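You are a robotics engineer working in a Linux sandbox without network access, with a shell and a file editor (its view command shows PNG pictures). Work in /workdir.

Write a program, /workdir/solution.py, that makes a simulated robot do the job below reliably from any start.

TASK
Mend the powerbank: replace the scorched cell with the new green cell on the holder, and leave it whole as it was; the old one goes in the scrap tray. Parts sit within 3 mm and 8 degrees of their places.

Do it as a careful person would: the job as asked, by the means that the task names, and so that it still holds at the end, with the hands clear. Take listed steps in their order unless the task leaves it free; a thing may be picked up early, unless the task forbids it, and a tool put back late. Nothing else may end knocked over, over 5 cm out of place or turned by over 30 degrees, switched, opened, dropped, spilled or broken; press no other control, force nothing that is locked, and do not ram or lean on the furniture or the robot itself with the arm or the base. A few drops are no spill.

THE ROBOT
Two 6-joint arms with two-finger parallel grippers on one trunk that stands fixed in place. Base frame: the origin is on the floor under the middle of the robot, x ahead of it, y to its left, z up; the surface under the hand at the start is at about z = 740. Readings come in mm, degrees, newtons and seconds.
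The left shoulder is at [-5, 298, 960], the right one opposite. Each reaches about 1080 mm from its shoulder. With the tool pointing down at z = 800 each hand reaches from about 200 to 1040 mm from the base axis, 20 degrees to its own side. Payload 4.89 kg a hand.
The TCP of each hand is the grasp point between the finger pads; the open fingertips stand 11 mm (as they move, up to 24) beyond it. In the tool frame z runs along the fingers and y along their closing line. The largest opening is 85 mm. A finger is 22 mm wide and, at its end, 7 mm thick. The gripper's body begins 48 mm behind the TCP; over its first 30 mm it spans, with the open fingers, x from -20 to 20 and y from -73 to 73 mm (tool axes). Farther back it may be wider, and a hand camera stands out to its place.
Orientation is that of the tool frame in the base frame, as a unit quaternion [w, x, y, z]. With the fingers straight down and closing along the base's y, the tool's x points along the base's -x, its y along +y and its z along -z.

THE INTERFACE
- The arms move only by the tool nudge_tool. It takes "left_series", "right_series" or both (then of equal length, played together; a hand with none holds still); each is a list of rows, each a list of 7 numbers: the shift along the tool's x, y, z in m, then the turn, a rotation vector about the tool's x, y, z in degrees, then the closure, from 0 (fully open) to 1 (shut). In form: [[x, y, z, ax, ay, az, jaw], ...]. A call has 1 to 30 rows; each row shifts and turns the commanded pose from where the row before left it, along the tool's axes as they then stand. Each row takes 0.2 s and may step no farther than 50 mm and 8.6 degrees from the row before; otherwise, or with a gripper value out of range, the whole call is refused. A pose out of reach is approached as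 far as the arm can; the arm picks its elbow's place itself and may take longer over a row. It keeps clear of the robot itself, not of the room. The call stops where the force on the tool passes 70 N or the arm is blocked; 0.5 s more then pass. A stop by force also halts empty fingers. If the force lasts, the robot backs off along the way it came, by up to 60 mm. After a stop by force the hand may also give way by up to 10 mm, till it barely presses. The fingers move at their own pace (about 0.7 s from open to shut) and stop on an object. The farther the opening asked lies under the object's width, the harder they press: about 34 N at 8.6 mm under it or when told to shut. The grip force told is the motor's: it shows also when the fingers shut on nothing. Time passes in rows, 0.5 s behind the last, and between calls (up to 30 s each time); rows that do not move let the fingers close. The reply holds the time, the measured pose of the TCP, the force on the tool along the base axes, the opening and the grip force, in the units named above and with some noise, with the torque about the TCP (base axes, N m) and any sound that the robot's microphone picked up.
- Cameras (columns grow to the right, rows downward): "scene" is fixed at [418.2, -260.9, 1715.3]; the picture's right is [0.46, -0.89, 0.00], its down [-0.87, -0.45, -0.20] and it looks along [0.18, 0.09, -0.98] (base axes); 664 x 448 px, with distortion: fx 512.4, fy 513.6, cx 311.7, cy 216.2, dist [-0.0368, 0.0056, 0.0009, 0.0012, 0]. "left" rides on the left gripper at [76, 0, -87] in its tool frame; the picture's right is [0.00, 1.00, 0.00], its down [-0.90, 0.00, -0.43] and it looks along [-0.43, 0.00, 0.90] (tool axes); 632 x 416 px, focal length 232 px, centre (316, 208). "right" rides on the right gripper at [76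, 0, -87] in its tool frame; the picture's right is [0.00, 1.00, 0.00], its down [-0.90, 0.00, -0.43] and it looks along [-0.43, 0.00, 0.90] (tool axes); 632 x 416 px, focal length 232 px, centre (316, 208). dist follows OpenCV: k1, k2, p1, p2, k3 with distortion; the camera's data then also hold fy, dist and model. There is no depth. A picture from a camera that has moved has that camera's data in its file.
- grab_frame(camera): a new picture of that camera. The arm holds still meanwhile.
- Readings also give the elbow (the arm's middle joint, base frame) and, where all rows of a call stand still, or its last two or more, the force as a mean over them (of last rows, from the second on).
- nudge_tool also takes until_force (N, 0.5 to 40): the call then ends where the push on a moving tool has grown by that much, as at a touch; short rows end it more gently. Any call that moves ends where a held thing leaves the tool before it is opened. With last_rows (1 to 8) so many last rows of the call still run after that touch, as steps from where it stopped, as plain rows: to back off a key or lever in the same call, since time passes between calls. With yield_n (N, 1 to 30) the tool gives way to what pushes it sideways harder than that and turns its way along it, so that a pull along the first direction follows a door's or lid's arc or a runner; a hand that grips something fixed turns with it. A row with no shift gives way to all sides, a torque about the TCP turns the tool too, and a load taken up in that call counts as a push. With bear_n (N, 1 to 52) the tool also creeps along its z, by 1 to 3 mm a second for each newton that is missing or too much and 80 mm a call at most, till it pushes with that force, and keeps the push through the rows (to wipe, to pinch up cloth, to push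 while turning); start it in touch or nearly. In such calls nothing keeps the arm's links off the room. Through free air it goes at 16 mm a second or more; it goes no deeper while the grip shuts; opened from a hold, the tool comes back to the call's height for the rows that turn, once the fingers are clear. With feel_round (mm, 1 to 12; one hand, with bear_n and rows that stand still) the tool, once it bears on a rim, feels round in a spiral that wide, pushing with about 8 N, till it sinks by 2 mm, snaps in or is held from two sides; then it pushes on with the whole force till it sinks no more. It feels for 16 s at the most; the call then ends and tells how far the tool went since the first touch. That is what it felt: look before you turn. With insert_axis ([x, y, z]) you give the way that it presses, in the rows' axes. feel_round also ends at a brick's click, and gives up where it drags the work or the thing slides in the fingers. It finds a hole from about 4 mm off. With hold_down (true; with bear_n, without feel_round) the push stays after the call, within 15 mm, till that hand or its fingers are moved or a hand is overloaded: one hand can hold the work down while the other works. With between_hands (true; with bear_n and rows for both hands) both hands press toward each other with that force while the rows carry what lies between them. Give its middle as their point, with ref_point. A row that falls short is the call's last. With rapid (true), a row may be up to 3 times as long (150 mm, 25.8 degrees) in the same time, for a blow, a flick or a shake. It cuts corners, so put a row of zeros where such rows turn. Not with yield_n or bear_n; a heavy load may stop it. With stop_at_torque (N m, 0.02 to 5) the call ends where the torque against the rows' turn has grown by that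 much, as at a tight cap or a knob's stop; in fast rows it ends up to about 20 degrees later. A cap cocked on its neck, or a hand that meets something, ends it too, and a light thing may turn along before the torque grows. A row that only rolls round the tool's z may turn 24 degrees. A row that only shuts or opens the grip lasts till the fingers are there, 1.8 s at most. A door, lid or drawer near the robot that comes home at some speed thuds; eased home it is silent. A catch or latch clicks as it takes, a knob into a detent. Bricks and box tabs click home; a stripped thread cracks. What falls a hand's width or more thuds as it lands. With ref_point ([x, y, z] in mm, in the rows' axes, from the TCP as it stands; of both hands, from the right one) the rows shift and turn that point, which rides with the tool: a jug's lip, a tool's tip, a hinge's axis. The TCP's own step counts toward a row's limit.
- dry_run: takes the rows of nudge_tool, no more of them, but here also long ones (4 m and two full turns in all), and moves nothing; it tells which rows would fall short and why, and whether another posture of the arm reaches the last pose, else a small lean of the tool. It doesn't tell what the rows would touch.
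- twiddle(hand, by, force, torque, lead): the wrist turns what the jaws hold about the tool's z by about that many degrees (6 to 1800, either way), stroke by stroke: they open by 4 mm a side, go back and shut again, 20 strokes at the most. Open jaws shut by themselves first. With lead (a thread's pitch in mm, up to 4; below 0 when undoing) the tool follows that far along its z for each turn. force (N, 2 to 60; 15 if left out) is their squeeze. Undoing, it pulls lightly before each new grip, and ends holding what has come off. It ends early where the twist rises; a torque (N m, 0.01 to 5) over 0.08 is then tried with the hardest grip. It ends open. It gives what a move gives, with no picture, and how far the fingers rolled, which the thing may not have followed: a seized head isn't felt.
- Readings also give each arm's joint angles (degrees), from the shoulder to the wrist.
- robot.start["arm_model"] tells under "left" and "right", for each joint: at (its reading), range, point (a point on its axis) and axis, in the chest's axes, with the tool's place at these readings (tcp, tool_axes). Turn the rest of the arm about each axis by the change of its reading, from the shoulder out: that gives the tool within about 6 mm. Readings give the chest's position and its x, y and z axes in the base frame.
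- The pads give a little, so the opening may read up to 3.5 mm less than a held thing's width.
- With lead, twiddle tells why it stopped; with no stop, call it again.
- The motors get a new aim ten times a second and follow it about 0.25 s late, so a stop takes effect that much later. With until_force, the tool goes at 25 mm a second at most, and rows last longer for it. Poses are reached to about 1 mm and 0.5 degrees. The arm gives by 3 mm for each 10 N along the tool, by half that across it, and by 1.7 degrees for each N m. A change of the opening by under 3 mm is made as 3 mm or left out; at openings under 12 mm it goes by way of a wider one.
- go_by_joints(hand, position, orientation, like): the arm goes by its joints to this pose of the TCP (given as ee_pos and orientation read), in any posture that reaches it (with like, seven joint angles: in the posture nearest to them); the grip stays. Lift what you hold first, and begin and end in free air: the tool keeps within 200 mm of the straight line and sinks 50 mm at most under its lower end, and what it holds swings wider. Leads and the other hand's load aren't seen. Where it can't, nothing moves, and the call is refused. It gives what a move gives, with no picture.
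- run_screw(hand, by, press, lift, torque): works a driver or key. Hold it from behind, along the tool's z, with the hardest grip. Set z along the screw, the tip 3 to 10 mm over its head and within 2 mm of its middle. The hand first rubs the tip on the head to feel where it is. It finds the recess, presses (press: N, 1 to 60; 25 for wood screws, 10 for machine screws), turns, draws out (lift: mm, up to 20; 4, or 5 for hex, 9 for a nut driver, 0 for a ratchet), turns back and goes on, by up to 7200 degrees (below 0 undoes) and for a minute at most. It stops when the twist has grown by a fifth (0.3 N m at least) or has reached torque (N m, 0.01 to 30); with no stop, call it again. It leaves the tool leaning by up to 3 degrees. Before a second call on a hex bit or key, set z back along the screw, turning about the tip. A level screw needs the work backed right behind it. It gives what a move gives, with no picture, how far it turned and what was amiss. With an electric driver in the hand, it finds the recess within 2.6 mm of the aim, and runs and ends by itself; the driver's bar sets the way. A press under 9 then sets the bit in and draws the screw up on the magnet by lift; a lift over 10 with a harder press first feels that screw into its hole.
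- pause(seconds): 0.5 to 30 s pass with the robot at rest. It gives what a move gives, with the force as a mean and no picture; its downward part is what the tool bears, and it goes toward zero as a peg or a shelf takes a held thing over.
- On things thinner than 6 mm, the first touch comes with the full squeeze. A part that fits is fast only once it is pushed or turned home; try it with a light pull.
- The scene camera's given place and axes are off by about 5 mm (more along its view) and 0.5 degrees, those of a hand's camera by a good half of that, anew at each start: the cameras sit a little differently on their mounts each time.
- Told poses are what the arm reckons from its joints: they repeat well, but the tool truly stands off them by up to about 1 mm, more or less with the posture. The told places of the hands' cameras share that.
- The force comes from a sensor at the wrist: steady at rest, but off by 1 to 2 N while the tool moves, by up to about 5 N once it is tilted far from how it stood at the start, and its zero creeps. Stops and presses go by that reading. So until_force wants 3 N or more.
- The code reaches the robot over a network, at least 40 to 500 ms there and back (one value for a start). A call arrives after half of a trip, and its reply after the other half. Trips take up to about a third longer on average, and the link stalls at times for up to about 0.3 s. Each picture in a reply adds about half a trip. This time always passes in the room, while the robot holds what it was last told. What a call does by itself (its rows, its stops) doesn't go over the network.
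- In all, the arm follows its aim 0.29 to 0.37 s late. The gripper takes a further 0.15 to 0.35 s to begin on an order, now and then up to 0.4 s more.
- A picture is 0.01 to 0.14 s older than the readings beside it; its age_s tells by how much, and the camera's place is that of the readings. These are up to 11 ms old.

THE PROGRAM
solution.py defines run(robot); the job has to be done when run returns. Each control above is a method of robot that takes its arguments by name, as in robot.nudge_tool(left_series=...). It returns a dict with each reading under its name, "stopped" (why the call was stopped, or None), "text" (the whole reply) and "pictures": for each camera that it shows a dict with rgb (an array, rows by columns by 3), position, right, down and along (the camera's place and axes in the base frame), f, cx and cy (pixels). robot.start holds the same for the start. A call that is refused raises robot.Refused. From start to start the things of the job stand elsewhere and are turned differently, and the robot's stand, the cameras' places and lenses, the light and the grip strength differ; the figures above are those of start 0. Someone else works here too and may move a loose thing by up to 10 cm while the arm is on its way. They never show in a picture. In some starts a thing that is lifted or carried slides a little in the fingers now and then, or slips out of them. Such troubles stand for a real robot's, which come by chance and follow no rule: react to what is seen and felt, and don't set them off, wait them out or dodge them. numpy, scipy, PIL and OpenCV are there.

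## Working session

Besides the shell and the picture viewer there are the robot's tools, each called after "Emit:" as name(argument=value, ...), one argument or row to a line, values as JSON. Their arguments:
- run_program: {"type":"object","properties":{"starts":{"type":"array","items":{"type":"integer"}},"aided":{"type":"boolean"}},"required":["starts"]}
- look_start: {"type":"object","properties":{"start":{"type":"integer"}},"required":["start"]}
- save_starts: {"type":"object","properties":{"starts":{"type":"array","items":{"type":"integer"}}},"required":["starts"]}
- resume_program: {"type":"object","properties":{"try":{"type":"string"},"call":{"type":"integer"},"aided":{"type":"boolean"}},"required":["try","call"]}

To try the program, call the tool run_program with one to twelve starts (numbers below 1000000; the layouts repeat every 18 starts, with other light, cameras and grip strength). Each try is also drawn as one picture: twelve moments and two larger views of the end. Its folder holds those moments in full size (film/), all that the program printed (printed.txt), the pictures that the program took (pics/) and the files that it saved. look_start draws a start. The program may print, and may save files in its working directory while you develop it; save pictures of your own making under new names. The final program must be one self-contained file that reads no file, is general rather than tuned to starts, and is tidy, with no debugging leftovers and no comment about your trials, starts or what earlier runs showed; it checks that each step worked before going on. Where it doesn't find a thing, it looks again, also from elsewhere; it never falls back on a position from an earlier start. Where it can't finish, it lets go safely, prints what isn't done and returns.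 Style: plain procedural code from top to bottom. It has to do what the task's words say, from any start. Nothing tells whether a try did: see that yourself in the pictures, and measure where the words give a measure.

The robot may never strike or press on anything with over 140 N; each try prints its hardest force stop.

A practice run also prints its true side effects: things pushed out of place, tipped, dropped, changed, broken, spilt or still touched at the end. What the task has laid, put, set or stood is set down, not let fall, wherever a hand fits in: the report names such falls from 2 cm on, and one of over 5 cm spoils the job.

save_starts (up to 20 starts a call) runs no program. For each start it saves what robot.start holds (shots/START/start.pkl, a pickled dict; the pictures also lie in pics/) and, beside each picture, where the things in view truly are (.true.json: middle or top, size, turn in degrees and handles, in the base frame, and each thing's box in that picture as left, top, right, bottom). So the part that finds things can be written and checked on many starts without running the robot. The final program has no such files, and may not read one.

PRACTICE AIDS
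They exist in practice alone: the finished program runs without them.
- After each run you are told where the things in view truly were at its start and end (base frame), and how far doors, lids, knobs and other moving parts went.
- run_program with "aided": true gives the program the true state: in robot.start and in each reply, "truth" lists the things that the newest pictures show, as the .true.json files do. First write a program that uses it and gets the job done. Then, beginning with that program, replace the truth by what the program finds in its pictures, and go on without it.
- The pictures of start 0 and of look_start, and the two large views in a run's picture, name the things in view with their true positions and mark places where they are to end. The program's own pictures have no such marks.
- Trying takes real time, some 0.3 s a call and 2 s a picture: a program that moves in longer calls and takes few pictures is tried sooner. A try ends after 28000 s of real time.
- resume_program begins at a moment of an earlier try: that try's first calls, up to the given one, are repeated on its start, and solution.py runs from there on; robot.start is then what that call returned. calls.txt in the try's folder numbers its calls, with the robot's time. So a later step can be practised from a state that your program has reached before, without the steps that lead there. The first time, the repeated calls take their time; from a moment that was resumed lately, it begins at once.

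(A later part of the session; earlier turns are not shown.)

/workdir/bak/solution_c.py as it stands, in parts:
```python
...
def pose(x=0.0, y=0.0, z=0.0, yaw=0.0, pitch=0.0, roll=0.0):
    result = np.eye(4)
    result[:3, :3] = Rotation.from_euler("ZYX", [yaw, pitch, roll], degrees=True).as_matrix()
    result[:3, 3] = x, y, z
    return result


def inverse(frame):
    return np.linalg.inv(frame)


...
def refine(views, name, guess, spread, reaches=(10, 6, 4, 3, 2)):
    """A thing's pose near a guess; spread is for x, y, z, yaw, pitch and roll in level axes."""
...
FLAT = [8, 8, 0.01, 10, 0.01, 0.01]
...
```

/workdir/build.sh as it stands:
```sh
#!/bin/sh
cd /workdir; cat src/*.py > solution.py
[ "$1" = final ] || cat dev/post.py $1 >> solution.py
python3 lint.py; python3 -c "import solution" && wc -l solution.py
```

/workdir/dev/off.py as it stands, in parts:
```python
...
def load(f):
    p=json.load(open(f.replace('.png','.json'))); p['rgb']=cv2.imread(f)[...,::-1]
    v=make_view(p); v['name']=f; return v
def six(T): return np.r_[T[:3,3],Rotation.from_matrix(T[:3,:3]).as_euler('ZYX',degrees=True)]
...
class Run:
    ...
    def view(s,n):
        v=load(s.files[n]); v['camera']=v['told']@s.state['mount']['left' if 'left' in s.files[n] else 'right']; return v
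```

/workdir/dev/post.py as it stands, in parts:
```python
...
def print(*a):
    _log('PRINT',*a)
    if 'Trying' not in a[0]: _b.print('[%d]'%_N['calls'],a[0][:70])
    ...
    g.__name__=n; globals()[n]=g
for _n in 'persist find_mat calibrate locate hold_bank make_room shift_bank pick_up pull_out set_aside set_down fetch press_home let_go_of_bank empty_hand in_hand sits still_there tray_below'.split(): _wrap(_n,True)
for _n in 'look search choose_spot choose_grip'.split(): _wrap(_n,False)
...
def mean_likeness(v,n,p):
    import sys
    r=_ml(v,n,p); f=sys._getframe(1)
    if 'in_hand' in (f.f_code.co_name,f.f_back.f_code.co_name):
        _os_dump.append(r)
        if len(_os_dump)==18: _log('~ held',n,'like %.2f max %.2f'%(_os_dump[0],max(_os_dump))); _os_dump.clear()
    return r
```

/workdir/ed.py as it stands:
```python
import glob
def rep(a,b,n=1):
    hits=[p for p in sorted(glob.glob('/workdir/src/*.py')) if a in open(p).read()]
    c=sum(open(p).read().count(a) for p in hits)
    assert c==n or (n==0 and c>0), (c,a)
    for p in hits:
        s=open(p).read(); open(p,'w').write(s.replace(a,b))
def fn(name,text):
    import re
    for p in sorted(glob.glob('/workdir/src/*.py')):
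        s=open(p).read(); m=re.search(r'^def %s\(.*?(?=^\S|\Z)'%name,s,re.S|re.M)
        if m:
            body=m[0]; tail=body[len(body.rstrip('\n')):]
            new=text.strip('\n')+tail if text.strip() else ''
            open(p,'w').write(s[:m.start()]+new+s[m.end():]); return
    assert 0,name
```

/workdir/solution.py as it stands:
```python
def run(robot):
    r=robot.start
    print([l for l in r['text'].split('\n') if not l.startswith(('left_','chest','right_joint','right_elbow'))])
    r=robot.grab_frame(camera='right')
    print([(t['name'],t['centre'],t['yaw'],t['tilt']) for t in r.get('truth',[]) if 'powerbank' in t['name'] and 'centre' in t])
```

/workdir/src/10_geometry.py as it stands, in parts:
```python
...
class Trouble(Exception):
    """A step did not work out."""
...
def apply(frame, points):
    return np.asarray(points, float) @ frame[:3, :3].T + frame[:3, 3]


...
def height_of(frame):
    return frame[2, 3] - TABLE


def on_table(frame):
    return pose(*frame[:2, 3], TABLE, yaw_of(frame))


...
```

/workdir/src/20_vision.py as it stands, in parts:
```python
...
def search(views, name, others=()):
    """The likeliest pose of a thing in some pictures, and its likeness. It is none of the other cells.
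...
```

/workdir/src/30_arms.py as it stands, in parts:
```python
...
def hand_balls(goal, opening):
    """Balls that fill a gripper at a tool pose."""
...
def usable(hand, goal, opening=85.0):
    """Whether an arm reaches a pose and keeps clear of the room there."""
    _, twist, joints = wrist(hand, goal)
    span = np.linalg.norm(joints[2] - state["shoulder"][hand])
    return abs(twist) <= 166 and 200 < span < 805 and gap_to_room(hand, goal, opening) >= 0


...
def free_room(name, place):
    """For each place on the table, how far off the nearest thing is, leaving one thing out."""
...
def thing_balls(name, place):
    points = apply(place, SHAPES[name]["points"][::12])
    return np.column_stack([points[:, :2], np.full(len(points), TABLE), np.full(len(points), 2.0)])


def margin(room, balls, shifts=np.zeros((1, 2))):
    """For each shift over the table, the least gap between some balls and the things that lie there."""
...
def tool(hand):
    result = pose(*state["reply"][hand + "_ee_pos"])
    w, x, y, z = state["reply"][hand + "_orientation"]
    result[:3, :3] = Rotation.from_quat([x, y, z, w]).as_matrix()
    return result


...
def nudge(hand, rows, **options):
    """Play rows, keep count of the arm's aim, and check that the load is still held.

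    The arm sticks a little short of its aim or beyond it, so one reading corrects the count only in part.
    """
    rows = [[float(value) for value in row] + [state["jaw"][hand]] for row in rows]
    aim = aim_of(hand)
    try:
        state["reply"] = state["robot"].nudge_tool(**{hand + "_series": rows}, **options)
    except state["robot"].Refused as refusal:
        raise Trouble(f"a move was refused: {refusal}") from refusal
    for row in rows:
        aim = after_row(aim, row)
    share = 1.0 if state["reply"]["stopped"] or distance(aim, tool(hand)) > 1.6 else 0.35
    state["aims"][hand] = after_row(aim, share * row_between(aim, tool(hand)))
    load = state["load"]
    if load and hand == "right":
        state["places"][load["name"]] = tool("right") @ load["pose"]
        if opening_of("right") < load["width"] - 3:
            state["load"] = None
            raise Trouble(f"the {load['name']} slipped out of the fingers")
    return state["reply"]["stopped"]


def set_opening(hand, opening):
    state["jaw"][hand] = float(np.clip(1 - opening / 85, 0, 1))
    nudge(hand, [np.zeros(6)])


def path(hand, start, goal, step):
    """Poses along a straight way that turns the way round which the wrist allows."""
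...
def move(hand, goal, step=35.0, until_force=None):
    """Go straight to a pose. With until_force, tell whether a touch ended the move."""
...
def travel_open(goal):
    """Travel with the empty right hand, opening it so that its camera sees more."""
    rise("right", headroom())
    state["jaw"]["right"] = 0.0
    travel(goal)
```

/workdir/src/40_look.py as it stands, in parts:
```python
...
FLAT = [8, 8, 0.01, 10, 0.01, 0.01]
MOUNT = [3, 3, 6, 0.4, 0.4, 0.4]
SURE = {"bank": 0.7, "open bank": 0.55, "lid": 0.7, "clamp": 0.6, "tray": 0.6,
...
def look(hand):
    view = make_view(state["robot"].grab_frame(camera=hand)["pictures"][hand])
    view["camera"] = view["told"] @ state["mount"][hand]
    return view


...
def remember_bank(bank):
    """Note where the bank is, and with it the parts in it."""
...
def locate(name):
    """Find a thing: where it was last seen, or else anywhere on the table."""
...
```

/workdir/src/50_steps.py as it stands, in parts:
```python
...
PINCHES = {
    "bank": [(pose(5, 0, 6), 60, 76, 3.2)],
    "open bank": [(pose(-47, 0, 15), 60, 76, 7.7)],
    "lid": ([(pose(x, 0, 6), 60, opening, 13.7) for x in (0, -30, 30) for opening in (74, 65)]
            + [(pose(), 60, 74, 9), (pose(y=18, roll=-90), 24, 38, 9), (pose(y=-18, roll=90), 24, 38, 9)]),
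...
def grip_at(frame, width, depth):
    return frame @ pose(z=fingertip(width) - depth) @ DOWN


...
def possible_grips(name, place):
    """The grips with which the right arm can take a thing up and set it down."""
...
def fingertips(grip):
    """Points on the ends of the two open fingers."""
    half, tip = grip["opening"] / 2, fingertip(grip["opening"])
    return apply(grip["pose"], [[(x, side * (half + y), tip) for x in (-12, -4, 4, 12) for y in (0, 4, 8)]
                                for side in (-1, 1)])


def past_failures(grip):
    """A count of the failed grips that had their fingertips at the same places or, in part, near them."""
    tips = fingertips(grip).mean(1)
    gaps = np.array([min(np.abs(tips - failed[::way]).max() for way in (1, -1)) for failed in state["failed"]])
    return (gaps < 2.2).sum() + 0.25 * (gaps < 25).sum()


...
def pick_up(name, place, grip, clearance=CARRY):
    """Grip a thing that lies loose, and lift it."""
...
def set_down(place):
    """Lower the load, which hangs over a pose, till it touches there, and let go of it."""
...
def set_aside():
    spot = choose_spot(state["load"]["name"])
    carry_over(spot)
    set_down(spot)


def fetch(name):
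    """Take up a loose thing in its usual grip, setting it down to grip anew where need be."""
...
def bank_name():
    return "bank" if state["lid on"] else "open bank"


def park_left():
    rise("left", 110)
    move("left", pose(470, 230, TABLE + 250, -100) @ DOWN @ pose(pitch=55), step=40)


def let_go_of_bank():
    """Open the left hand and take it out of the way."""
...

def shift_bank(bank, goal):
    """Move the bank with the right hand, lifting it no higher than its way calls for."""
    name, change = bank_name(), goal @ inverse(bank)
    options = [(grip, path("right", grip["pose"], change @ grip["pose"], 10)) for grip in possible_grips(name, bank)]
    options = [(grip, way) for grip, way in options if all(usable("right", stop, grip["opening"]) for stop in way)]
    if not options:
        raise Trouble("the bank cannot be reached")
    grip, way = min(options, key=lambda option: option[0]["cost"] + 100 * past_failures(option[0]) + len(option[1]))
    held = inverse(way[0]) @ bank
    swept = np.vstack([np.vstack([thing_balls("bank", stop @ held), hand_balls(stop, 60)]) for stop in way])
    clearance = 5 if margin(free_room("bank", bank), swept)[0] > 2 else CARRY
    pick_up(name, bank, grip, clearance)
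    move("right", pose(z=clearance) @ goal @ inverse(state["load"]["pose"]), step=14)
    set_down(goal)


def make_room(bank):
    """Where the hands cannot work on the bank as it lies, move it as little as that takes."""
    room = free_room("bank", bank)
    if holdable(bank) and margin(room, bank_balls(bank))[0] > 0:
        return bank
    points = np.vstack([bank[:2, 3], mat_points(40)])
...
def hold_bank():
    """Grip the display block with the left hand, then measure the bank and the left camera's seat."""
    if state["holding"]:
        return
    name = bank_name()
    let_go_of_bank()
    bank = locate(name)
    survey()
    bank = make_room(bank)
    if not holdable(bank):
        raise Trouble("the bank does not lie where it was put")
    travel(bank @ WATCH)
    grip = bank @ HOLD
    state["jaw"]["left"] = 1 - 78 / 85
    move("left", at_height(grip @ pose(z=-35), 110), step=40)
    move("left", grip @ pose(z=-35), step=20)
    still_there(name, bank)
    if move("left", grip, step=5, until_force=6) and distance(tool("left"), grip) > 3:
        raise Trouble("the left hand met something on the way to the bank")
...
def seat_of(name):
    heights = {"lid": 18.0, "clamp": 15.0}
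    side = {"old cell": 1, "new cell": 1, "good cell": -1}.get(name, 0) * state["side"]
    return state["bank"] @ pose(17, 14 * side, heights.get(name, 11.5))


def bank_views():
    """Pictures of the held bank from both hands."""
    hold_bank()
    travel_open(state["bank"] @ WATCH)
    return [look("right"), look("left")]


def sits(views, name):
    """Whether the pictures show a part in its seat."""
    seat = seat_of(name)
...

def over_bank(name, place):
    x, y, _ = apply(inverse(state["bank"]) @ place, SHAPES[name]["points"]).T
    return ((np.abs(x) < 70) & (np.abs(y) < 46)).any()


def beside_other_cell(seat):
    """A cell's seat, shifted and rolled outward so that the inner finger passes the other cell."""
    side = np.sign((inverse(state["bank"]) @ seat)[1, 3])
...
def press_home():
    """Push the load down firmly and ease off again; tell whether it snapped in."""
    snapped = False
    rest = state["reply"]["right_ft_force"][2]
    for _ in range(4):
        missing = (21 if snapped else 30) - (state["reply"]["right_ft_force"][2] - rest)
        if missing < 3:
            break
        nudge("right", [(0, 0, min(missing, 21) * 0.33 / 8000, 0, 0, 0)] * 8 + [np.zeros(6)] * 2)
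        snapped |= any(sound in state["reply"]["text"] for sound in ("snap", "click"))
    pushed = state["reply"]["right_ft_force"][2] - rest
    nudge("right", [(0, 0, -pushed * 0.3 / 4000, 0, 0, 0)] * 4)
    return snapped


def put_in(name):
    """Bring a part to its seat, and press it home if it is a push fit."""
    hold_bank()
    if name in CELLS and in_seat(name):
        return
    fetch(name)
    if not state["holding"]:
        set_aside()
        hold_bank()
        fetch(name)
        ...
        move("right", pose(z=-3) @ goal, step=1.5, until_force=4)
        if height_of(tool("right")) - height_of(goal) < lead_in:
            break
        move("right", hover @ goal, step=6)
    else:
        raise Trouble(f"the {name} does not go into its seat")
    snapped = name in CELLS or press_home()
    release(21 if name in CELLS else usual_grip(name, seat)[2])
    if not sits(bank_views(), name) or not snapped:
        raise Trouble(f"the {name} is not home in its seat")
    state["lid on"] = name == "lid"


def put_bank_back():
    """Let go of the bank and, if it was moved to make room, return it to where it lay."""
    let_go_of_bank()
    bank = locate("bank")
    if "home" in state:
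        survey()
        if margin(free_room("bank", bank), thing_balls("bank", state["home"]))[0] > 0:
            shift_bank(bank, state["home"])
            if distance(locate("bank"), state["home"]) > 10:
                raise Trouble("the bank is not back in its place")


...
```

```bash
cd /workdir && cat > pr.py <<'E'
import sys,glob,re
for run in sys.argv[1:]:
  for d in sorted(glob.glob('runs/%03d_start*'%int(run))):
    try: L=open(d+'/log.txt').read().split('\n')
    except: continue
    out=[]
    for i,l in enumerate(L):
        if '> press_home' in l:
            s=''
            for m in L[i+1:i+6]:
                k=re.search(r'r \((\S+) (\S+) (\S+).*F \[(.*?)\] w (\S+) (\S+)(.*)',m)
                if not k: break
                s+=' %.0f%s'%(float(k[4].split(',')[2]),'*' if 'snap' in k[7] or 'click' in k[7] else ''); g=k[6]
            out.append('g'+g+s)
    print(d[5:],' | '.join(out))
E
python3 pr.py 22 23 24 27; grep -h -o -E "(snap|click)[^|]{0,80}" runs/024_start4*/log.txt | sort | uniq -c; for s in 49 ; do grep -A8 "> pull_out" runs/024_start$s/log.txt | cut -c1-150; done
```

```text
022_start36 g33.0 16* 22 5 | g32.6 22* 1
022_start37 g30.9 15 24* 11 | g30.3 15 23* 10
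022_start38 g24.7 15 22 22 18* 6 | g24.5 13* 19 8
022_start39 g23.0 10 23* 8 | g23.2 16* 20 8
022_start40 g38.3 4* 18 20 10 | g38.8 14 22* 10
022_start41 g22.1 17* 22 9 | g21.8 16* 18 21 8
023_start42 g25.9 14 22* 11 | g27.1 14 22* 12
023_start43 g27.6 10 25* 7 | g27.8 15* 19 21 7
023_start44 g22.9 9 21* 9 | g22.7 14 23* 11
023_start45 g33.7 10* 19 19 20 9 | g33.7 15* 19 24 6
023_start46 g25.1 13 21* 11 | g25.7 12 21* 11
023_start47 g26.8 14 17* 18 20 8 | g26.7 14 22* 11
024_start48 g42.9 10 23* 8 | g42.7 14* 19 21 7
024_start49 g39.4 14 24 27 29 13 | g39.7 14 24 19* 7 | g39.1 14 22* 10
024_start50 g23.6 9 20* 7 | g23.2 14* 18 21 7
024_start51 g26.1 11 22* 8 | g25.7 17* 21 7
024_start52 g23.0 16 17* 20 8 | g23.4 14* 19 21 8
024_start53 g36.4 15* 20 8 | g36.7 20* 1
027_start112 g32.4 8 19* 7 | g32.8 14 23* 10
027_start2004 g24.7 15 23 23 23 11 | g24.7 14 22 23 23 11 | g24.5 14 22 22 22 10 | g25.0 14 22 23 15* 6 | g24.7 15 22* 11
      4 snap
 > pull_out lid
  #54 73.7 r (797.1 -111.8 825.5 -100.3 -0.3 0.0) F [-1.8, 0.9, -1.0] w 73.9 0.2
  #55 75.1 r (796.6 -111.7 793.4 -100.7 0.1 0.1) F [-1.4, 0.7, 0.2] w 73.9 0.0
  #56 78.4 r (796.9 -112.0 768.8 -100.7 0.1 0.1) F [-1.5, 0.8, -0.3] w 73.9 0.0
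  #57 80.5 r (796.8 -112.0 768.9 -100.7 0.1 0.1) F [-1.3, 0.5, 2.5] w 60.1 39.3
  #58 82.6 r (796.7 -112.0 778.5 -100.7 0.1 0.1) F [-1.1, 1.1, 0.0] w 60.1 39.7 heard: pop
  #59 84.2 r (796.6 -111.8 802.1 -100.7 0.2 -0.0) F [-0.8, 0.4, -0.3] w 60.1 39.1
 > set_aside
  = choose_spot lid -> (827.5 -250.0 752.0 -100.5 0.0 0.0) 
--
 > pull_out clamp
  #69 99.8 r (796.0 -112.3 824.9 -100.2 0.1 0.1) F [-1.5, 0.4, 0.3] w 64.0 0.0
  #70 101.2 r (796.6 -112.1 798.3 -100.2 0.2 -0.0) F [-1.2, 0.4, 1.0] w 64.0 0.1
  #71 104.5 r (796.9 -111.8 773.5 -100.7 0.1 0.1) F [-1.4, 0.2, 0.6] w 64.0 0.0
  #72 106.8 r (796.7 -111.7 773.6 -100.6 0.1 -0.1) F [-1.0, 0.1, 0.7] w 52.1 39.1
  #73 108.9 r (796.3 -111.5 783.1 -100.6 0.2 -0.0) F [-1.5, 1.0, -0.3] w 52.1 39.6 heard: pop
  #74 110.4 r (796.2 -111.6 810.1 -100.6 0.2 -0.0) F [-0.3, 0.4, -0.6] w 52.1 39.7
 > set_aside
  = choose_spot clamp -> (731.5 -194.0 752.0 -100.5 0.0 0.0) 
--
 > pull_out old cell
  #91 132.7 r (796.2 -112.0 824.7 -100.5 -0.2 0.0) F [-1.9, 0.5, 0.0] w 21.1 0.1
  #92 134.0 r (778.2 -109.2 794.1 -100.5 -0.1 4.7) F [-1.1, 0.5, 0.3] w 21.1 0.0
  #93 137.4 r (780.5 -109.1 772.9 -100.5 0.0 4.6) F [-1.5, 0.5, 1.3] w 21.1 0.1 stopped in row 12 (right hand): TOUCH
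  #94 138.8 r (780.4 -109.1 773.2 -100.5 0.1 4.6) F [-1.4, 0.5, 1.1] w 17.5 39.9
  #95 140.9 r (780.4 -109.4 782.8 -100.5 0.0 4.6) F [-1.2, 0.2, -0.6] w 17.5 39.5
  #96 142.4 r (779.2 -109.0 811.3 -100.5 0.0 4.6) F [-1.1, 1.3, -0.5] w 17.5 39.4
 #97 145.7 r (624.6 -117.2 810.1 -119.2 0.2 -0.1) F [-1.4, 1.1, -0.4] w 17.5 39.7
 > tray_below (625.6 -117.1 740.0 60.9 0.0 0.0)
```

Emit:
resume_program(
  try="026_start112",
  call=29,
  aided=true,
)

```text
start 112: the program ran to its end; ended at 47 s after 1 calls; force stops 0; side effects: bank is still touched; bank lid is still touched; picture: runs/030_start112/film.png
truly, at the start (base frame, mm): powerbank middle [788.0, -145.0, 755.0], turned -128.0 degrees; green cell middle [626.0, -451.0, 749.0], turned -79.0 degrees; powerbank lid middle [777.0, -158.0, 758.0], turned -128.0 degrees; scrap tray top [808.0, -380.0, 743.0], turned 104.0 degrees; black charger box middle [655.0, 140.0, 753.0], turned -96.0 degrees; brown mailer right inner wall middle [665.0, 241.0, 741.0], turned to 0.0 degrees (shut 90.0, open 0.0); holder middle [611.0, -277.0, 747.0], turned -85.0 degrees; brown mailer right wall top middle [665.0, 275.0, 741.0], turned to 0.0 degrees (shut 90.0, open 0.0); orange cable box middle [775.0, 140.0, 749.0], turned -96.0 degrees; brown mailer right front ear middle [576.0, 319.0, 741.0], turned to -0.0 degrees (shut 90.0, open 0.0); brown mailer right outer wall middle [665.0, 310.0, 741.0], turned to -0.0 degrees (shut 90.0, open 0.0); brown mailer right back ear middle [754.0, 319.0, 741.0], turned to -0.0 degrees (shut 90.0, open 0.0); brown mailer front wall middle [575.0, 440.0, 741.0], turned to 0.0 degrees (shut 90.0, open 0.0); scrap tray middle [808.0, -380.0, 754.0],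 turned -76.0 degrees; brown mailer middle [665.0, 440.0, 741.0], turned -90.0 degrees
truly, at the end (base frame, mm): powerbank middle [789.0, -145.0, 755.0], turned -128.0 degrees; green cell middle [626.0, -451.0, 749.0], turned -79.0 degrees; powerbank lid middle [779.0, -159.0, 759.0], turned -128.0 degrees; scrap tray top [808.0, -380.0, 743.0], turned 104.0 degrees; holder middle [611.0, -277.0, 747.0], turned -85.0 degrees; scrap tray middle [808.0, -380.0, 754.0], turned -76.0 degrees; powerbank leaflet middle [1050.0, -259.0, 873.0], turned -97.0 degrees; brown mailer right front ear middle [576.0, 319.0, 741.0], turned to -0.0 degrees (shut 90.0, open 0.0); orange cable box middle [775.0, 140.0, 749.0], turned -96.0 degrees; black charger box middle [655.0, 140.0, 753.0], turned -96.0 degrees; brown mailer right inner wall middle [665.0, 241.0, 741.0], turned to 0.0 degrees (shut 90.0, open 0.0); brown mailer right wall top middle [665.0, 275.0, 741.0], turned to 0.0 degrees (shut 90.0, open 0.0); brown mailer right outer wall middle [665.0, 310.0, 741.0], turned to -0.0 degrees (shut 90.0, open 0.0); brown mailer front wall middle [575.0, 440.0, 741.0], turned to 0.0 degrees (shut 90.0, open 0.0); brown mailer middle [665.0, 440.0, 741.0], turned -90.0 degrees; brown mailer right back ear middle [754.0, 319.0, 741.0], turned to -0.0 degrees (shut 90.0, open 0.0)
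truly, parts that move: brown mailer right inner wall turns from 90 (shut) to 0 (open) degrees: 0 at the start, 0 to 0 on the way, 0 at the end; brown mailer right wall top turns from 90 (shut) to 0 (open) degrees: 0 at the start, 0 to 0 on the way, 0 at the end; brown mailer right front ear turns from 90 (shut) to 0 (open) degrees: -0 at the start, -0 to -0 on the way, -0 at the end; brown mailer right outer wall turns from 90 (shut) to 0 (open) degrees: -0 at the start, -0 to -0 on the way, -0 at the end; brown mailer right back ear turns from 90 (shut) to 0 (open) degrees: -0 at the start, -0 to -0 on the way, -0 at the end; brown mailer front wall turns from 90 (shut) to 0 (open) degrees: 0 at the start, 0 to 0 on the way, 0 at the end; brown mailer left front ear turns from 90 (shut) to 0 (open) degrees: -0 at the start, -0 to -0 on the way, -0 at the end
['t: 46.2', 'right_ee_pos: [786.5, -150.4, 764.6]', 'right_orientation: [0.001, -0.432, 0.902, 0.0]', 'right_ft_force: [-0.9, -0.2, 4.2]', 'right_mean force: [-0.69, -0.17, 3.4]', 'right_ft_torque: [-0.02, 0.07, 0.0]', 'right_gripper_width: 60.0', 'right_gripper_force: 32.3', "right joints allow a turn about the tool's z of: [210.0, -130.0]", 'heard: pop']
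[('powerbank', [789.0, -145.0, 755.0], -128.0, 0), ('powerbank lid', [779.0, -159.0, 759.0], -128.0, 0), ('powerbank leaflet', [1050.0, -259.0, 873.0], -97.0, 0)]
```

```bash
cd /workdir && for f in runs/02[2347]_start*/log.txt; do grep -A16 "> shift_bank" $f | grep -E "#[0-9]+ [0-9.]+ r" | grep -B1 -A2 -E " w (59|60)" | awk -v f=$f 'BEGIN{if(0)print f} {printf "%s z%s F%s w%s %s %s| ", $1,$6,$13,$15,$17,$18} END{if(NR)print f}' ; done | sed 's/\]//g; s/  */ /g' | cut -c1-420
```

```text
#28 z761.7 F0.5 w76.0 | #29 z761.7 F0.7 w59.9 | #30 z766.0 F-1.4 w59.9 | #31 z767.6 F-1.7 w59.9 | #32 z762.1 F-1.6 w59.9 stopped in| #33 z762.2 F0.5 w72.4 | #34 z785.4 F0.1 w72.4 | -- z F w | #229 z761.4 F0.4 w76.0 | #230 z761.4 F0.2 w59.9 | #231 z765.7 F-2.2 w59.9 | #232 z766.4 F-1.7 w59.9 | #233 z761.7 F-1.4 w59.9 stopped in| #234 z761.8 F0.3 w72.4 | #235 z785.4 F0.0 w72.4 | runs/022_start37/log.txt
#28 z761.8 F0.7 w76.3 | #29 z761.7 F0.0 w60.1 | #30 z766.2 F-1.5 w60.1 | #31 z766.9 F-1.7 w60.1 | #32 z761.8 F-0.9 w60.1 stopped in| #33 z761.9 F0.6 w72.4 | #34 z785.6 F0.0 w72.4 | -- z F w | #230 z761.4 F0.6 w75.9 | #231 z761.5 F3.2 w60.1 | #232 z764.8 F-2.0 w60.1 | #233 z767.7 F-2.2 w60.1 | #234 z761.7 F-2.1 w60.1 stopped in| #235 z761.8 F-0.6 w71.9 | #236 z785.7 F-0.8 w71.9 | runs/022_start40/log.txt
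#28 z761.3 F0.4 w75.9 | #29 z761.4 F0.2 w60.1 | #30 z766.0 F-1.9 w60.1 | #31 z766.8 F-1.5 w60.1 | #32 z761.8 F-1.7 w60.1 stopped in| #33 z761.9 F0.1 w72.3 | #34 z785.2 F0.1 w72.3 | -- z F w | #210 z761.5 F-0.2 w75.9 | #211 z761.8 F0.7 w60.1 | #212 z766.5 F-2.3 w60.1 | #213 z767.1 F-2.2 w60.1 | #214 z761.9 F-1.8 w60.1 stopped in| #215 z761.9 F0.1 w72.3 | #216 z785.7 F-0.3 w72.3 | runs/023_start43/log.txt
#28 z761.5 F0.1 w76.0 | #29 z761.5 F0.2 w60.0 | #30 z765.3 F-1.2 w60.0 | #31 z765.6 F-2.3 w60.0 | #32 z761.5 F0.2 w60.0 stopped in| #33 z761.5 F0.6 w72.4 | #34 z785.2 F-0.4 w72.4 | -- z F w | #213 z761.1 F0.0 w76.0 | #214 z761.2 F0.6 w60.0 | #215 z765.7 F-1.9 w60.0 | #216 z766.0 F-2.1 w60.0 | #217 z761.5 F-1.2 w60.0 stopped in| #218 z761.6 F0.8 w72.4 | #219 z785.9 F-0.3 w72.4 | runs/023_start44/log.txt
#28 z761.6 F0.6 w76.2 | #29 z761.7 F0.7 w60.2 | #30 z766.3 F-2.5 w60.2 | #31 z766.7 F-1.5 w60.2 | #32 z761.6 F-0.8 w60.2 stopped in| #33 z761.7 F0.5 w72.3 | #34 z785.4 F-0.2 w72.3 | -- z F w | #213 z761.3 F0.7 w76.2 | #214 z761.5 F1.4 w60.2 | #215 z766.0 F-1.9 w60.2 | #216 z766.5 F-1.7 w60.2 | #217 z761.8 F-1.7 w60.2 stopped in| #218 z762.0 F0.6 w72.3 | #219 z785.6 F-0.3 w72.3 | runs/023_start46/log.txt
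#28 z761.5 F1.0 w76.3 | #29 z761.8 F2.1 w60.0 | #30 z766.2 F-1.5 w60.0 | #31 z767.0 F-1.7 w60.0 | #32 z762.0 F-1.5 w60.0 stopped in| #33 z762.0 F0.6 w72.0 | #34 z785.8 F-0.1 w72.0 | -- z F w | #211 z761.3 F1.2 w76.0 | #212 z761.6 F0.9 w60.0 | #213 z766.1 F-2.3 w60.0 | #214 z766.8 F-1.6 w60.0 | #215 z762.0 F-1.2 w60.0 stopped in| #216 z761.9 F0.9 w72.0 | #217 z786.0 F0.0 w72.0 | runs/024_start48/log.txt
#28 z761.7 F-0.2 w75.9 | #29 z762.0 F0.3 w60.1 | #30 z766.2 F-1.6 w60.1 | #31 z767.3 F-1.6 w60.1 | #32 z762.1 F-0.9 w60.1 stopped in| #33 z762.2 F1.0 w71.9 | #34 z785.8 F-1.2 w72.3 | -- z F w | #243 z762.2 F-0.2 w75.9 | #244 z762.5 F2.3 w60.1 | #245 z766.6 F-1.3 w60.1 | #246 z767.6 F-2.0 w60.1 | #247 z762.6 F-2.4 w60.1 stopped in| #248 z762.6 F0.0 w72.3 | #249 z786.5 F-0.1 w72.3 | runs/024_start49/log.txt
#28 z762.2 F1.2 w76.0 | #29 z762.4 F1.4 w60.0 | #30 z767.0 F-1.6 w60.0 | #31 z767.2 F-1.8 w60.0 | #32 z762.7 F-1.1 w60.0 stopped in| #33 z762.9 F0.6 w72.5 | #34 z786.6 F0.3 w72.5 | -- z F w | #211 z762.0 F0.7 w76.3 | #212 z762.3 F0.6 w60.0 | #213 z766.6 F-2.1 w60.0 | #214 z767.5 F-1.1 w60.0 | #215 z762.5 F-1.5 w60.0 stopped in| #216 z762.4 F0.8 w72.5 | #217 z786.5 F0.0 w72.5 | runs/024_start52/log.txt
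#28 z762.0 F0.2 w76.4 | #29 z762.4 F2.5 w60.0 | #30 z766.8 F-2.3 w60.0 | #31 z766.7 F-2.1 w60.0 | #32 z762.3 F0.0 w60.0 stopped in| #33 z762.4 F0.1 w72.4 | #34 z786.5 F-0.6 w72.4 | -- z F w | #229 z761.1 F-0.5 w76.0 | #230 z761.3 F0.3 w60.0 | #231 z765.6 F-2.1 w60.0 | #232 z766.6 F-2.1 w60.0 | #233 z761.4 F-2.1 w60.0 stopped in| #234 z761.2 F0.2 w72.4 | #235 z785.1 F-0.5 w72.4 | runs/027_start112/log.txt
```

```bash
cd /workdir && cp bak/solution_c.py solution.py && cat > creep.py <<'E'
exec(open('dev/off.py').read())
for a in sys.argv[1:]:
    n,k=a.split('/'); R=Run(int(n),k)
    bank=None; out=[]
    for i,l in enumerate(R.lines):
        m=re.search(r'state.*bank\((.*?)\)',l)
        if m: bank=pose(*map(float,m[1].split())); first=None
        m=re.search(r'~ refine (lid|clamp|\w+ cell) \[v(\d+),v(\d+)\] d \((\S+ \S+)',l)
        if m and 'left' in R.files[int(m[3])]:
            V=[R.view(int(m[2])),R.view(int(m[3]))]
            nm='bank' if m[1]=='lid' else 'open bank'
            if first is None: first=V[1]['told']
            arm=six(inverse(bank)@V[1]['told']@inverse(first)@bank)[[0,1,3]]
            f=lambda vs,nm:'%5.1f %4.1f %4.1f'%tuple(six(inverse(bank)@refine(vs,nm,bank,FLAT,reaches=(6,4,3,2)))[[0,1,3]])
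            print(a,'%3s %-9s part %-9s'%(m[2],m[1],m[4]),'| R',f(V[:1],nm),'| L',f(V[1:],nm),'| RL',f(V,nm),'| case',f(V,'case'),'| arm %4.1f %4.1f %4.1f'%tuple(arm))
E
python3 creep.py 27/2004 24/49 22/38 22/36
```

```text
27/2004  36 lid       part 0.0 0.0   | R   0.0 -0.0 -0.0 | L  -0.1  0.0 -0.1 | RL  -0.1 -0.0 -0.1 | case  -0.0 -0.2 -0.2 | arm -0.0 -0.0 -0.0
27/2004  51 clamp     part 0.2 -0.1  | R   0.2 -0.3 -0.1 | L   0.1 -0.2 -0.1 | RL   0.1 -0.3 -0.1 | case   0.3 -0.2 -0.1 | arm -0.0  0.0  0.0
27/2004  73 old cell  part -0.8 -0.7 | R   0.5 -0.5 -0.2 | L   0.3 -0.3 -0.2 | RL   0.4 -0.4 -0.2 | case   0.8 -0.4 -0.1 | arm  0.0 -0.0 -0.0
27/2004 162 new cell  part 0.1 -0.1  | R   0.5 -0.6 -0.3 | L   0.7 -0.2 -0.2 | RL   0.6 -0.4 -0.3 | case   0.8 -0.4 -0.3 | arm  0.0 -0.0  0.0
27/2004 165 good cell part 0.0 -0.7  | R   0.5 -0.6 -0.2 | L   0.7 -0.3 -0.2 | RL   0.6 -0.5 -0.3 | case   0.9 -0.5 -0.3 | arm -0.0 -0.0  0.0
27/2004 197 clamp     part 1.5 -0.9  | R   1.4 -0.8 -0.3 | L   1.2 -0.6 -0.2 | RL   1.3 -0.7 -0.3 | case   1.5 -0.7 -0.3 | arm  0.0  0.0 -0.0
27/2004 230 clamp     part 1.2 -1.0  | R   1.4 -1.1 -0.4 | L   1.0 -0.8 -0.3 | RL   1.3 -0.9 -0.4 | case   1.5 -1.0 -0.4 | arm  0.0  0.0  0.0
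27/2004 263 clamp     part 1.3 -0.9  | R   1.6 -0.7 -0.4 | L   1.0 -0.8 -0.3 | RL   1.4 -0.8 -0.3 | case   1.7 -0.8 -0.3 | arm  0.0 -0.0 -0.0
27/2004 296 clamp     part 1.2 -0.8  | R   1.4 -0.9 -0.4 | L   0.9 -0.7 -0.3 | RL   1.1 -0.8 -0.4 | case   1.5 -0.8 -0.4 | arm  0.0  0.0  0.0
27/2004 325 lid       part 0.8 -0.7  | R   0.9 -0.6 -0.3 | L   0.5 -0.6 -0.3 | RL   0.7 -0.6 -0.3 | case   0.8 -0.4 -0.2 | arm  0.0  0.0 -0.0
24/49  52 lid       part 0.2 -0.0  | R   0.3 -0.1  0.0 | L   0.1 -0.1  0.1 | RL   0.2 -0.1  0.1 | case   0.3 -0.1  0.1 | arm  0.0 -0.0 -0.0
24/49  67 clamp     part 0.6 -0.5  | R   0.7 -0.4  0.2 | L   0.5 -0.5  0.2 | RL   0.5 -0.5  0.2 | case   0.8 -0.5  0.2 | arm  0.0 -0.0  0.0
24/49  89 old cell  part -0.3 -0.6 | R   0.7 -0.4 -0.0 | L   0.3 -0.4  0.2 | RL   0.5 -0.4  0.1 | case   0.7 -0.4  0.1 | arm -0.0  0.0 -0.0
24/49 132 new cell  part 0.3 -0.9  | R   1.1 -0.4  0.0 | L   0.4 -0.4  0.2 | RL   0.8 -0.4  0.1 | case   1.1 -0.4  0.1 | arm  0.0  0.0 -0.0
24/49 135 good cell part -0.1 0.3  | R   1.0 -0.4  0.0 | L   0.4 -0.4  0.2 | RL   0.7 -0.4  0.1 | case   1.0 -0.4  0.1 | arm  0.0  0.0 -0.0
24/49 166 clamp     part 0.7 -0.3  | R   0.8 -0.4  0.0 | L   0.4 -0.3  0.3 | RL   0.5 -0.4  0.1 | case   0.7 -0.3  0.2 | arm  0.0  0.0 -0.0
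24/49 198 clamp     part 0.5 -0.1  | R   0.9 -0.1  0.2 | L   0.3 -0.2  0.3 | RL   0.6 -0.2  0.3 | case   0.9 -0.2  0.3 | arm  0.0  0.0 -0.0
24/49 227 lid       part 0.2 0.1   | R   0.3  0.2 -0.1 | L   0.3 -0.1  0.2 | RL   0.3 -0.0  0.1 | case   0.4 -0.1  0.3 | arm  0.0 -0.0 -0.0
22/38  36 lid       part -0.1 -0.0 | R  -0.1 -0.1  0.0 | L   0.0 -0.0 -0.1 | RL  -0.0 -0.0 -0.0 | case   0.0 -0.1 -0.1 | arm  0.0  0.0  0.0
22/38  51 clamp     part 0.3 -0.1  | R   0.1 -0.2  0.0 | L   0.6  0.1 -0.1 | RL   0.3 -0.1 -0.1 | case   0.5 -0.1 -0.2 | arm  0.0 -0.0 -0.0
22/38  73 old cell  part -0.1 -0.4 | R   0.3 -0.1 -0.0 | L   0.8 -0.2 -0.2 | RL   0.6 -0.1 -0.1 | case   0.8 -0.2 -0.2 | arm  0.0 -0.0 -0.0
22/38 116 new cell  part -0.2 0.2  | R   0.3 -0.1 -0.1 | L   0.8 -0.1 -0.1 | RL   0.6 -0.1 -0.2 | case   0.8 -0.2 -0.2 | arm -0.0  0.0  0.0
22/38 119 good cell part -0.3 0.3  | R   0.4 -0.2 -0.1 | L   0.8 -0.1 -0.1 | RL   0.6 -0.1 -0.1 | case   0.7 -0.2 -0.2 | arm  0.0  0.0  0.0
22/38 150 clamp     part 0.8 -0.5  | R   0.9 -0.6 -0.2 | L   1.0 -0.6 -0.3 | RL   1.0 -0.6 -0.3 | case   1.1 -0.6 -0.3 | arm  0.0  0.0  0.0
22/38 198 lid       part 0.3 0.7   | R   0.0  0.7 -0.0 | L   0.7  0.7 -0.0 | RL   0.6  0.7 -0.0 | case   0.6  0.7 -0.0 | arm  0.0  0.0 -0.0
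22/36  36 lid       part 0.1 0.0   | R   0.2  0.1  0.0 | L  -0.1  0.0 -0.0 | RL   0.1  0.1  0.0 | case   0.2  0.1  0.1 | arm -0.0  0.0  0.0
22/36  51 clamp     part 0.0 -0.1  | R   0.4 -0.2 -0.0 | L   0.1 -0.1 -0.0 | RL   0.3 -0.1 -0.1 | case   0.5 -0.0  0.0 | arm  0.0 -0.0  0.0
22/36  73 old cell  part -0.7 -0.5 | R   0.6  0.1  0.3 | L   0.1  0.1  0.1 | RL   0.4  0.2  0.2 | case   0.8  0.1  0.1 | arm  0.0  0.0 -0.0
22/36 116 new cell  part 0.2 0.4   | R   0.6  0.5  0.2 | L   0.4  0.2  0.1 | RL   0.5  0.3  0.2 | case   0.7  0.2  0.1 | arm  0.0  0.0 -0.0
22/36 119 good cell part -0.5 0.7  | R   0.5  0.5  0.2 | L   0.5  0.2  0.2 | RL   0.5  0.3  0.2 | case   0.6  0.2  0.1 | arm  0.0  0.0  0.0
22/36 148 clamp     part 0.1 0.2   | R   0.4  0.4  0.3 | L   0.4  0.3  0.2 | RL   0.4  0.3  0.3 | case   0.6  0.2  0.2 | arm  0.0  0.0  0.0
22/36 176 lid       part 0.1 0.3   | R   0.1  0.3  0.3 | L   0.2  0.3  0.2 | RL   0.2  0.3  0.3 | case   0.3  0.2  0.2 | arm -0.0  0.0 -0.0
```

```bash
cd /workdir && cat > e1.py <<'E'
from ed import *
rep('''    "bank": [(pose(5, 0, 6), 60, 76, 3.2)],
    "open bank": [(pose(-47, 0, 15), 60, 76, 7.7)],
''','''    "bank": [(pose(-45, 0, 15), 60, 76, 9), (pose(5, 0, 22), 60, 76, 11)],
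    "open bank": [(pose(-45, 0, 15), 60, 76, 9)],
''')
rep('''    """Play rows, keep count of the arm's aim, and check that the load is still held.
''','''    """Play rows, keep count of the arm's aim, and check that nothing has slipped or come apart.
''')
rep('''            raise Trouble(f"the {load['name']} slipped out of the fingers")
''','''            raise Trouble(f"the {load['name']} slipped out of the fingers")
    if state["lid on"] and "pop" in state["reply"]["text"]:
        state["lid on"] = False
        raise Trouble("the lid came loose")
''')
fn('shift_bank','''def shift_bank(bank, goal):
    """Move the bank with the right hand, by its display block if it can, and no higher than its way calls for."""
    name, change, room = bank_name(), goal @ inverse(bank), free_room("bank", bank)
    grips = []
    for grip in possible_grips(name, bank):
        grip["way"] = path("right", grip["pose"], change @ grip["pose"], 10)
        if all(usable("right", stop, grip["opening"]) for stop in grip["way"]):
            by_lid = apply(inverse(bank), fingertips(grip))[..., 0].max() > -30
            cramped = margin(room, hand_balls(grip["pose"], grip["opening"]))[0] < -3
            grip["cost"] += 50 * by_lid + 70 * cramped + 100 * past_failures(grip) + len(grip["way"])
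            grips.append(grip)
    if not grips:
        raise Trouble("the bank cannot be reached")
    grip = min(grips, key=lambda grip: grip["cost"])
    held = inverse(grip["pose"]) @ bank
    swept = np.vstack([np.vstack([thing_balls("bank", stop @ held), hand_balls(stop, 60)]) for stop in grip["way"]])
    clearance = 5 if margin(room, swept)[0] > 2 else CARRY
    pick_up(name, bank, grip, clearance)
    move("right", pose(z=clearance) @ goal @ inverse(state["load"]["pose"]), step=14)
    set_down(goal)
''')
rep('''    name = bank_name()
    let_go_of_bank()
    bank = locate(name)
''','''    name = bank_name()
    let_go_of_bank()
    if not state["lid on"] and over_bank("lid", locate("lid")):
        fetch("lid")
        set_aside()
    bank = locate(name)
''')
rep('''def over_bank(name, place):
    x, y, _ = apply(inverse(state["bank"]) @ place, SHAPES[name]["points"]).T
    return ((np.abs(x) < 70) & (np.abs(y) < 46)).any()


''','')
rep('''def park_left():
''','''def over_bank(name, place):
    x, y, _ = apply(inverse(state["bank"]) @ place, SHAPES[name]["points"]).T
    return ((np.abs(x) < 70) & (np.abs(y) < 46)).any()


def park_left():
''')
fn('bank_views','''def bank_views():
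    """Pictures of the held bank from both hands. They also tell how it has crept in the left hand."""
    hold_bank()
    travel_open(state["bank"] @ WATCH)
    views = [look("right"), look("left")]
    name = "open bank" if mean_likeness(views, "open bank", state["bank"]) > 0.7 else "case"
    remember_bank(on_table(refine(views, name, state["bank"], CREEP, reaches=(6, 4, 3, 2))))
    return views
''')
rep('''MOUNT = [3''','''CREEP = [1, 1, 0.01, 1, 0.01, 0.01]
MOUNT = [3''')
rep('''    """Push the load down firmly and ease off again; tell whether it snapped in."""''','''    """Push down firmly on a part and ease off again; tell whether it snapped in."""''')
rep('''def put_in(name):
''','''def press_from_above(name):
    """Press on a part's top with the shut fingertips, which push harder than a pinch can."""
    top = grip_at(seat_of(name) @ pose(z=12), 0, 0)
    move("right", pose(z=14) @ top, step=8)
    set_opening("right", 0)
    touched = move("right", pose(z=-4) @ top, step=1.5, until_force=4)
    return touched and height_of(tool("right")) - height_of(top) < WAYS_IN[name][1] + 1.5 and press_home()


def put_in(name):
''')
rep('''    if not sits(bank_views(), name) or not snapped:
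''','''    snapped = snapped or press_from_above(name)
    if not sits(bank_views(), name) or not snapped:
''')
rep('''return it to where it lay."""
''','''return it to where it lay."""
    if not state["lid on"]:
        put_in("lid")
''')
E
python3 e1.py && sed -i 's/ press_home let_go/ press_home press_from_above let_go/' dev/post.py && ./build.sh && cat > lk.py <<'E'
exec(open('dev/off.py').read())
import collections
D=collections.defaultdict(list)
for d in sorted(glob.glob('runs/02[2347]_start*')):
    R=Run(int(d[5:8]),d.split('start')[1]); k=0
    for l in R.lines:
        m=re.search(r'state.*bank\((.*?)\)',l)
        if m: bank=pose(*map(float,m[1].split()))
        m=re.search(r'~ refine (lid|clamp|\w+ cell) \[v(\d+),v(\d+)\] d',l)
        if m and 'left' in R.files[int(m[3])]:
            V=[R.view(int(m[2])),R.view(int(m[3]))]
            D[m[1]].append(mean_likeness(V,'open bank',bank))
for k,v in D.items(): print(k,len(v),np.percentile(v,[0,10,50,90,100]))
E
python3 lk.py; cat dev/slip.py | head -30
```

```text
1626 solution.py
lid 40 [0.48 0.48 0.49 0.5  0.5 ]
clamp 44 [0.73 0.75 0.77 0.8  0.82]
old cell 20 [0.82 0.83 0.85 0.87 0.88]
new cell 20 [0.82 0.84 0.85 0.87 0.88]
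good cell 20 [0.83 0.84 0.85 0.86 0.88]

# ======== DEV: injected slips ========
import zlib as _z
_SL={'rng':None,'left':None}
_nudge=nudge
_carry=carry_over
def carry_over(place,*a,**k):
    if _SL['rng'] is None:
        _SL['rng']=np.random.default_rng(_z.crc32(np.asarray(state['robot'].start['pictures']['scene']['rgb']).tobytes()))
        _SL['left']={}
    n=state['load']['name']
    _SL['arm']= _SL['left'].setdefault((n,state['side']),4 if n in CELLS else 2)>0 and _SL['rng'].random()<0.85
    try: return _carry(place,*a,**k)
    finally: _SL['arm']=False
def nudge(hand,rows,**o):
    if _SL.get('arm') and hand=='right' and state['load'] and len(rows)>2:
        _SL['arm']=False; L=state['load']; _SL['left'][L['name'],state['side']]-=1
        k=int(_SL['rng'].integers(0,len(rows))); rr=list(rows[:k+3])
        j=float(np.clip(1-(L['width']+8)/85,0,1))
        _log('INJECT slip',L['name'],k,len(rows))
        state['robot'].nudge_tool(right_series=[[float(v) for v in r]+[1.0 if i<k else j] for i,r in enumerate(rr)])
        state['reply']=state['robot'].nudge_tool(right_series=[[0,0,0,0,0,0,j]])
        state['reply']=state['robot'].nudge_tool(right_series=[[0,0,-0.02,0,0,0,j]])
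        state['aims'].pop('right')
        return _nudge(hand,[np.zeros(6)])
    return _nudge(hand,rows,**o)
ATTEMPTS=13
```

```bash
cd /workdir && python3 -c "
from ed import *
rep('state[\"bank\"]) > 0.7 else','state[\"bank\"]) > 0.62 else')" && ./build.sh
```

```text
1626 solution.py
```

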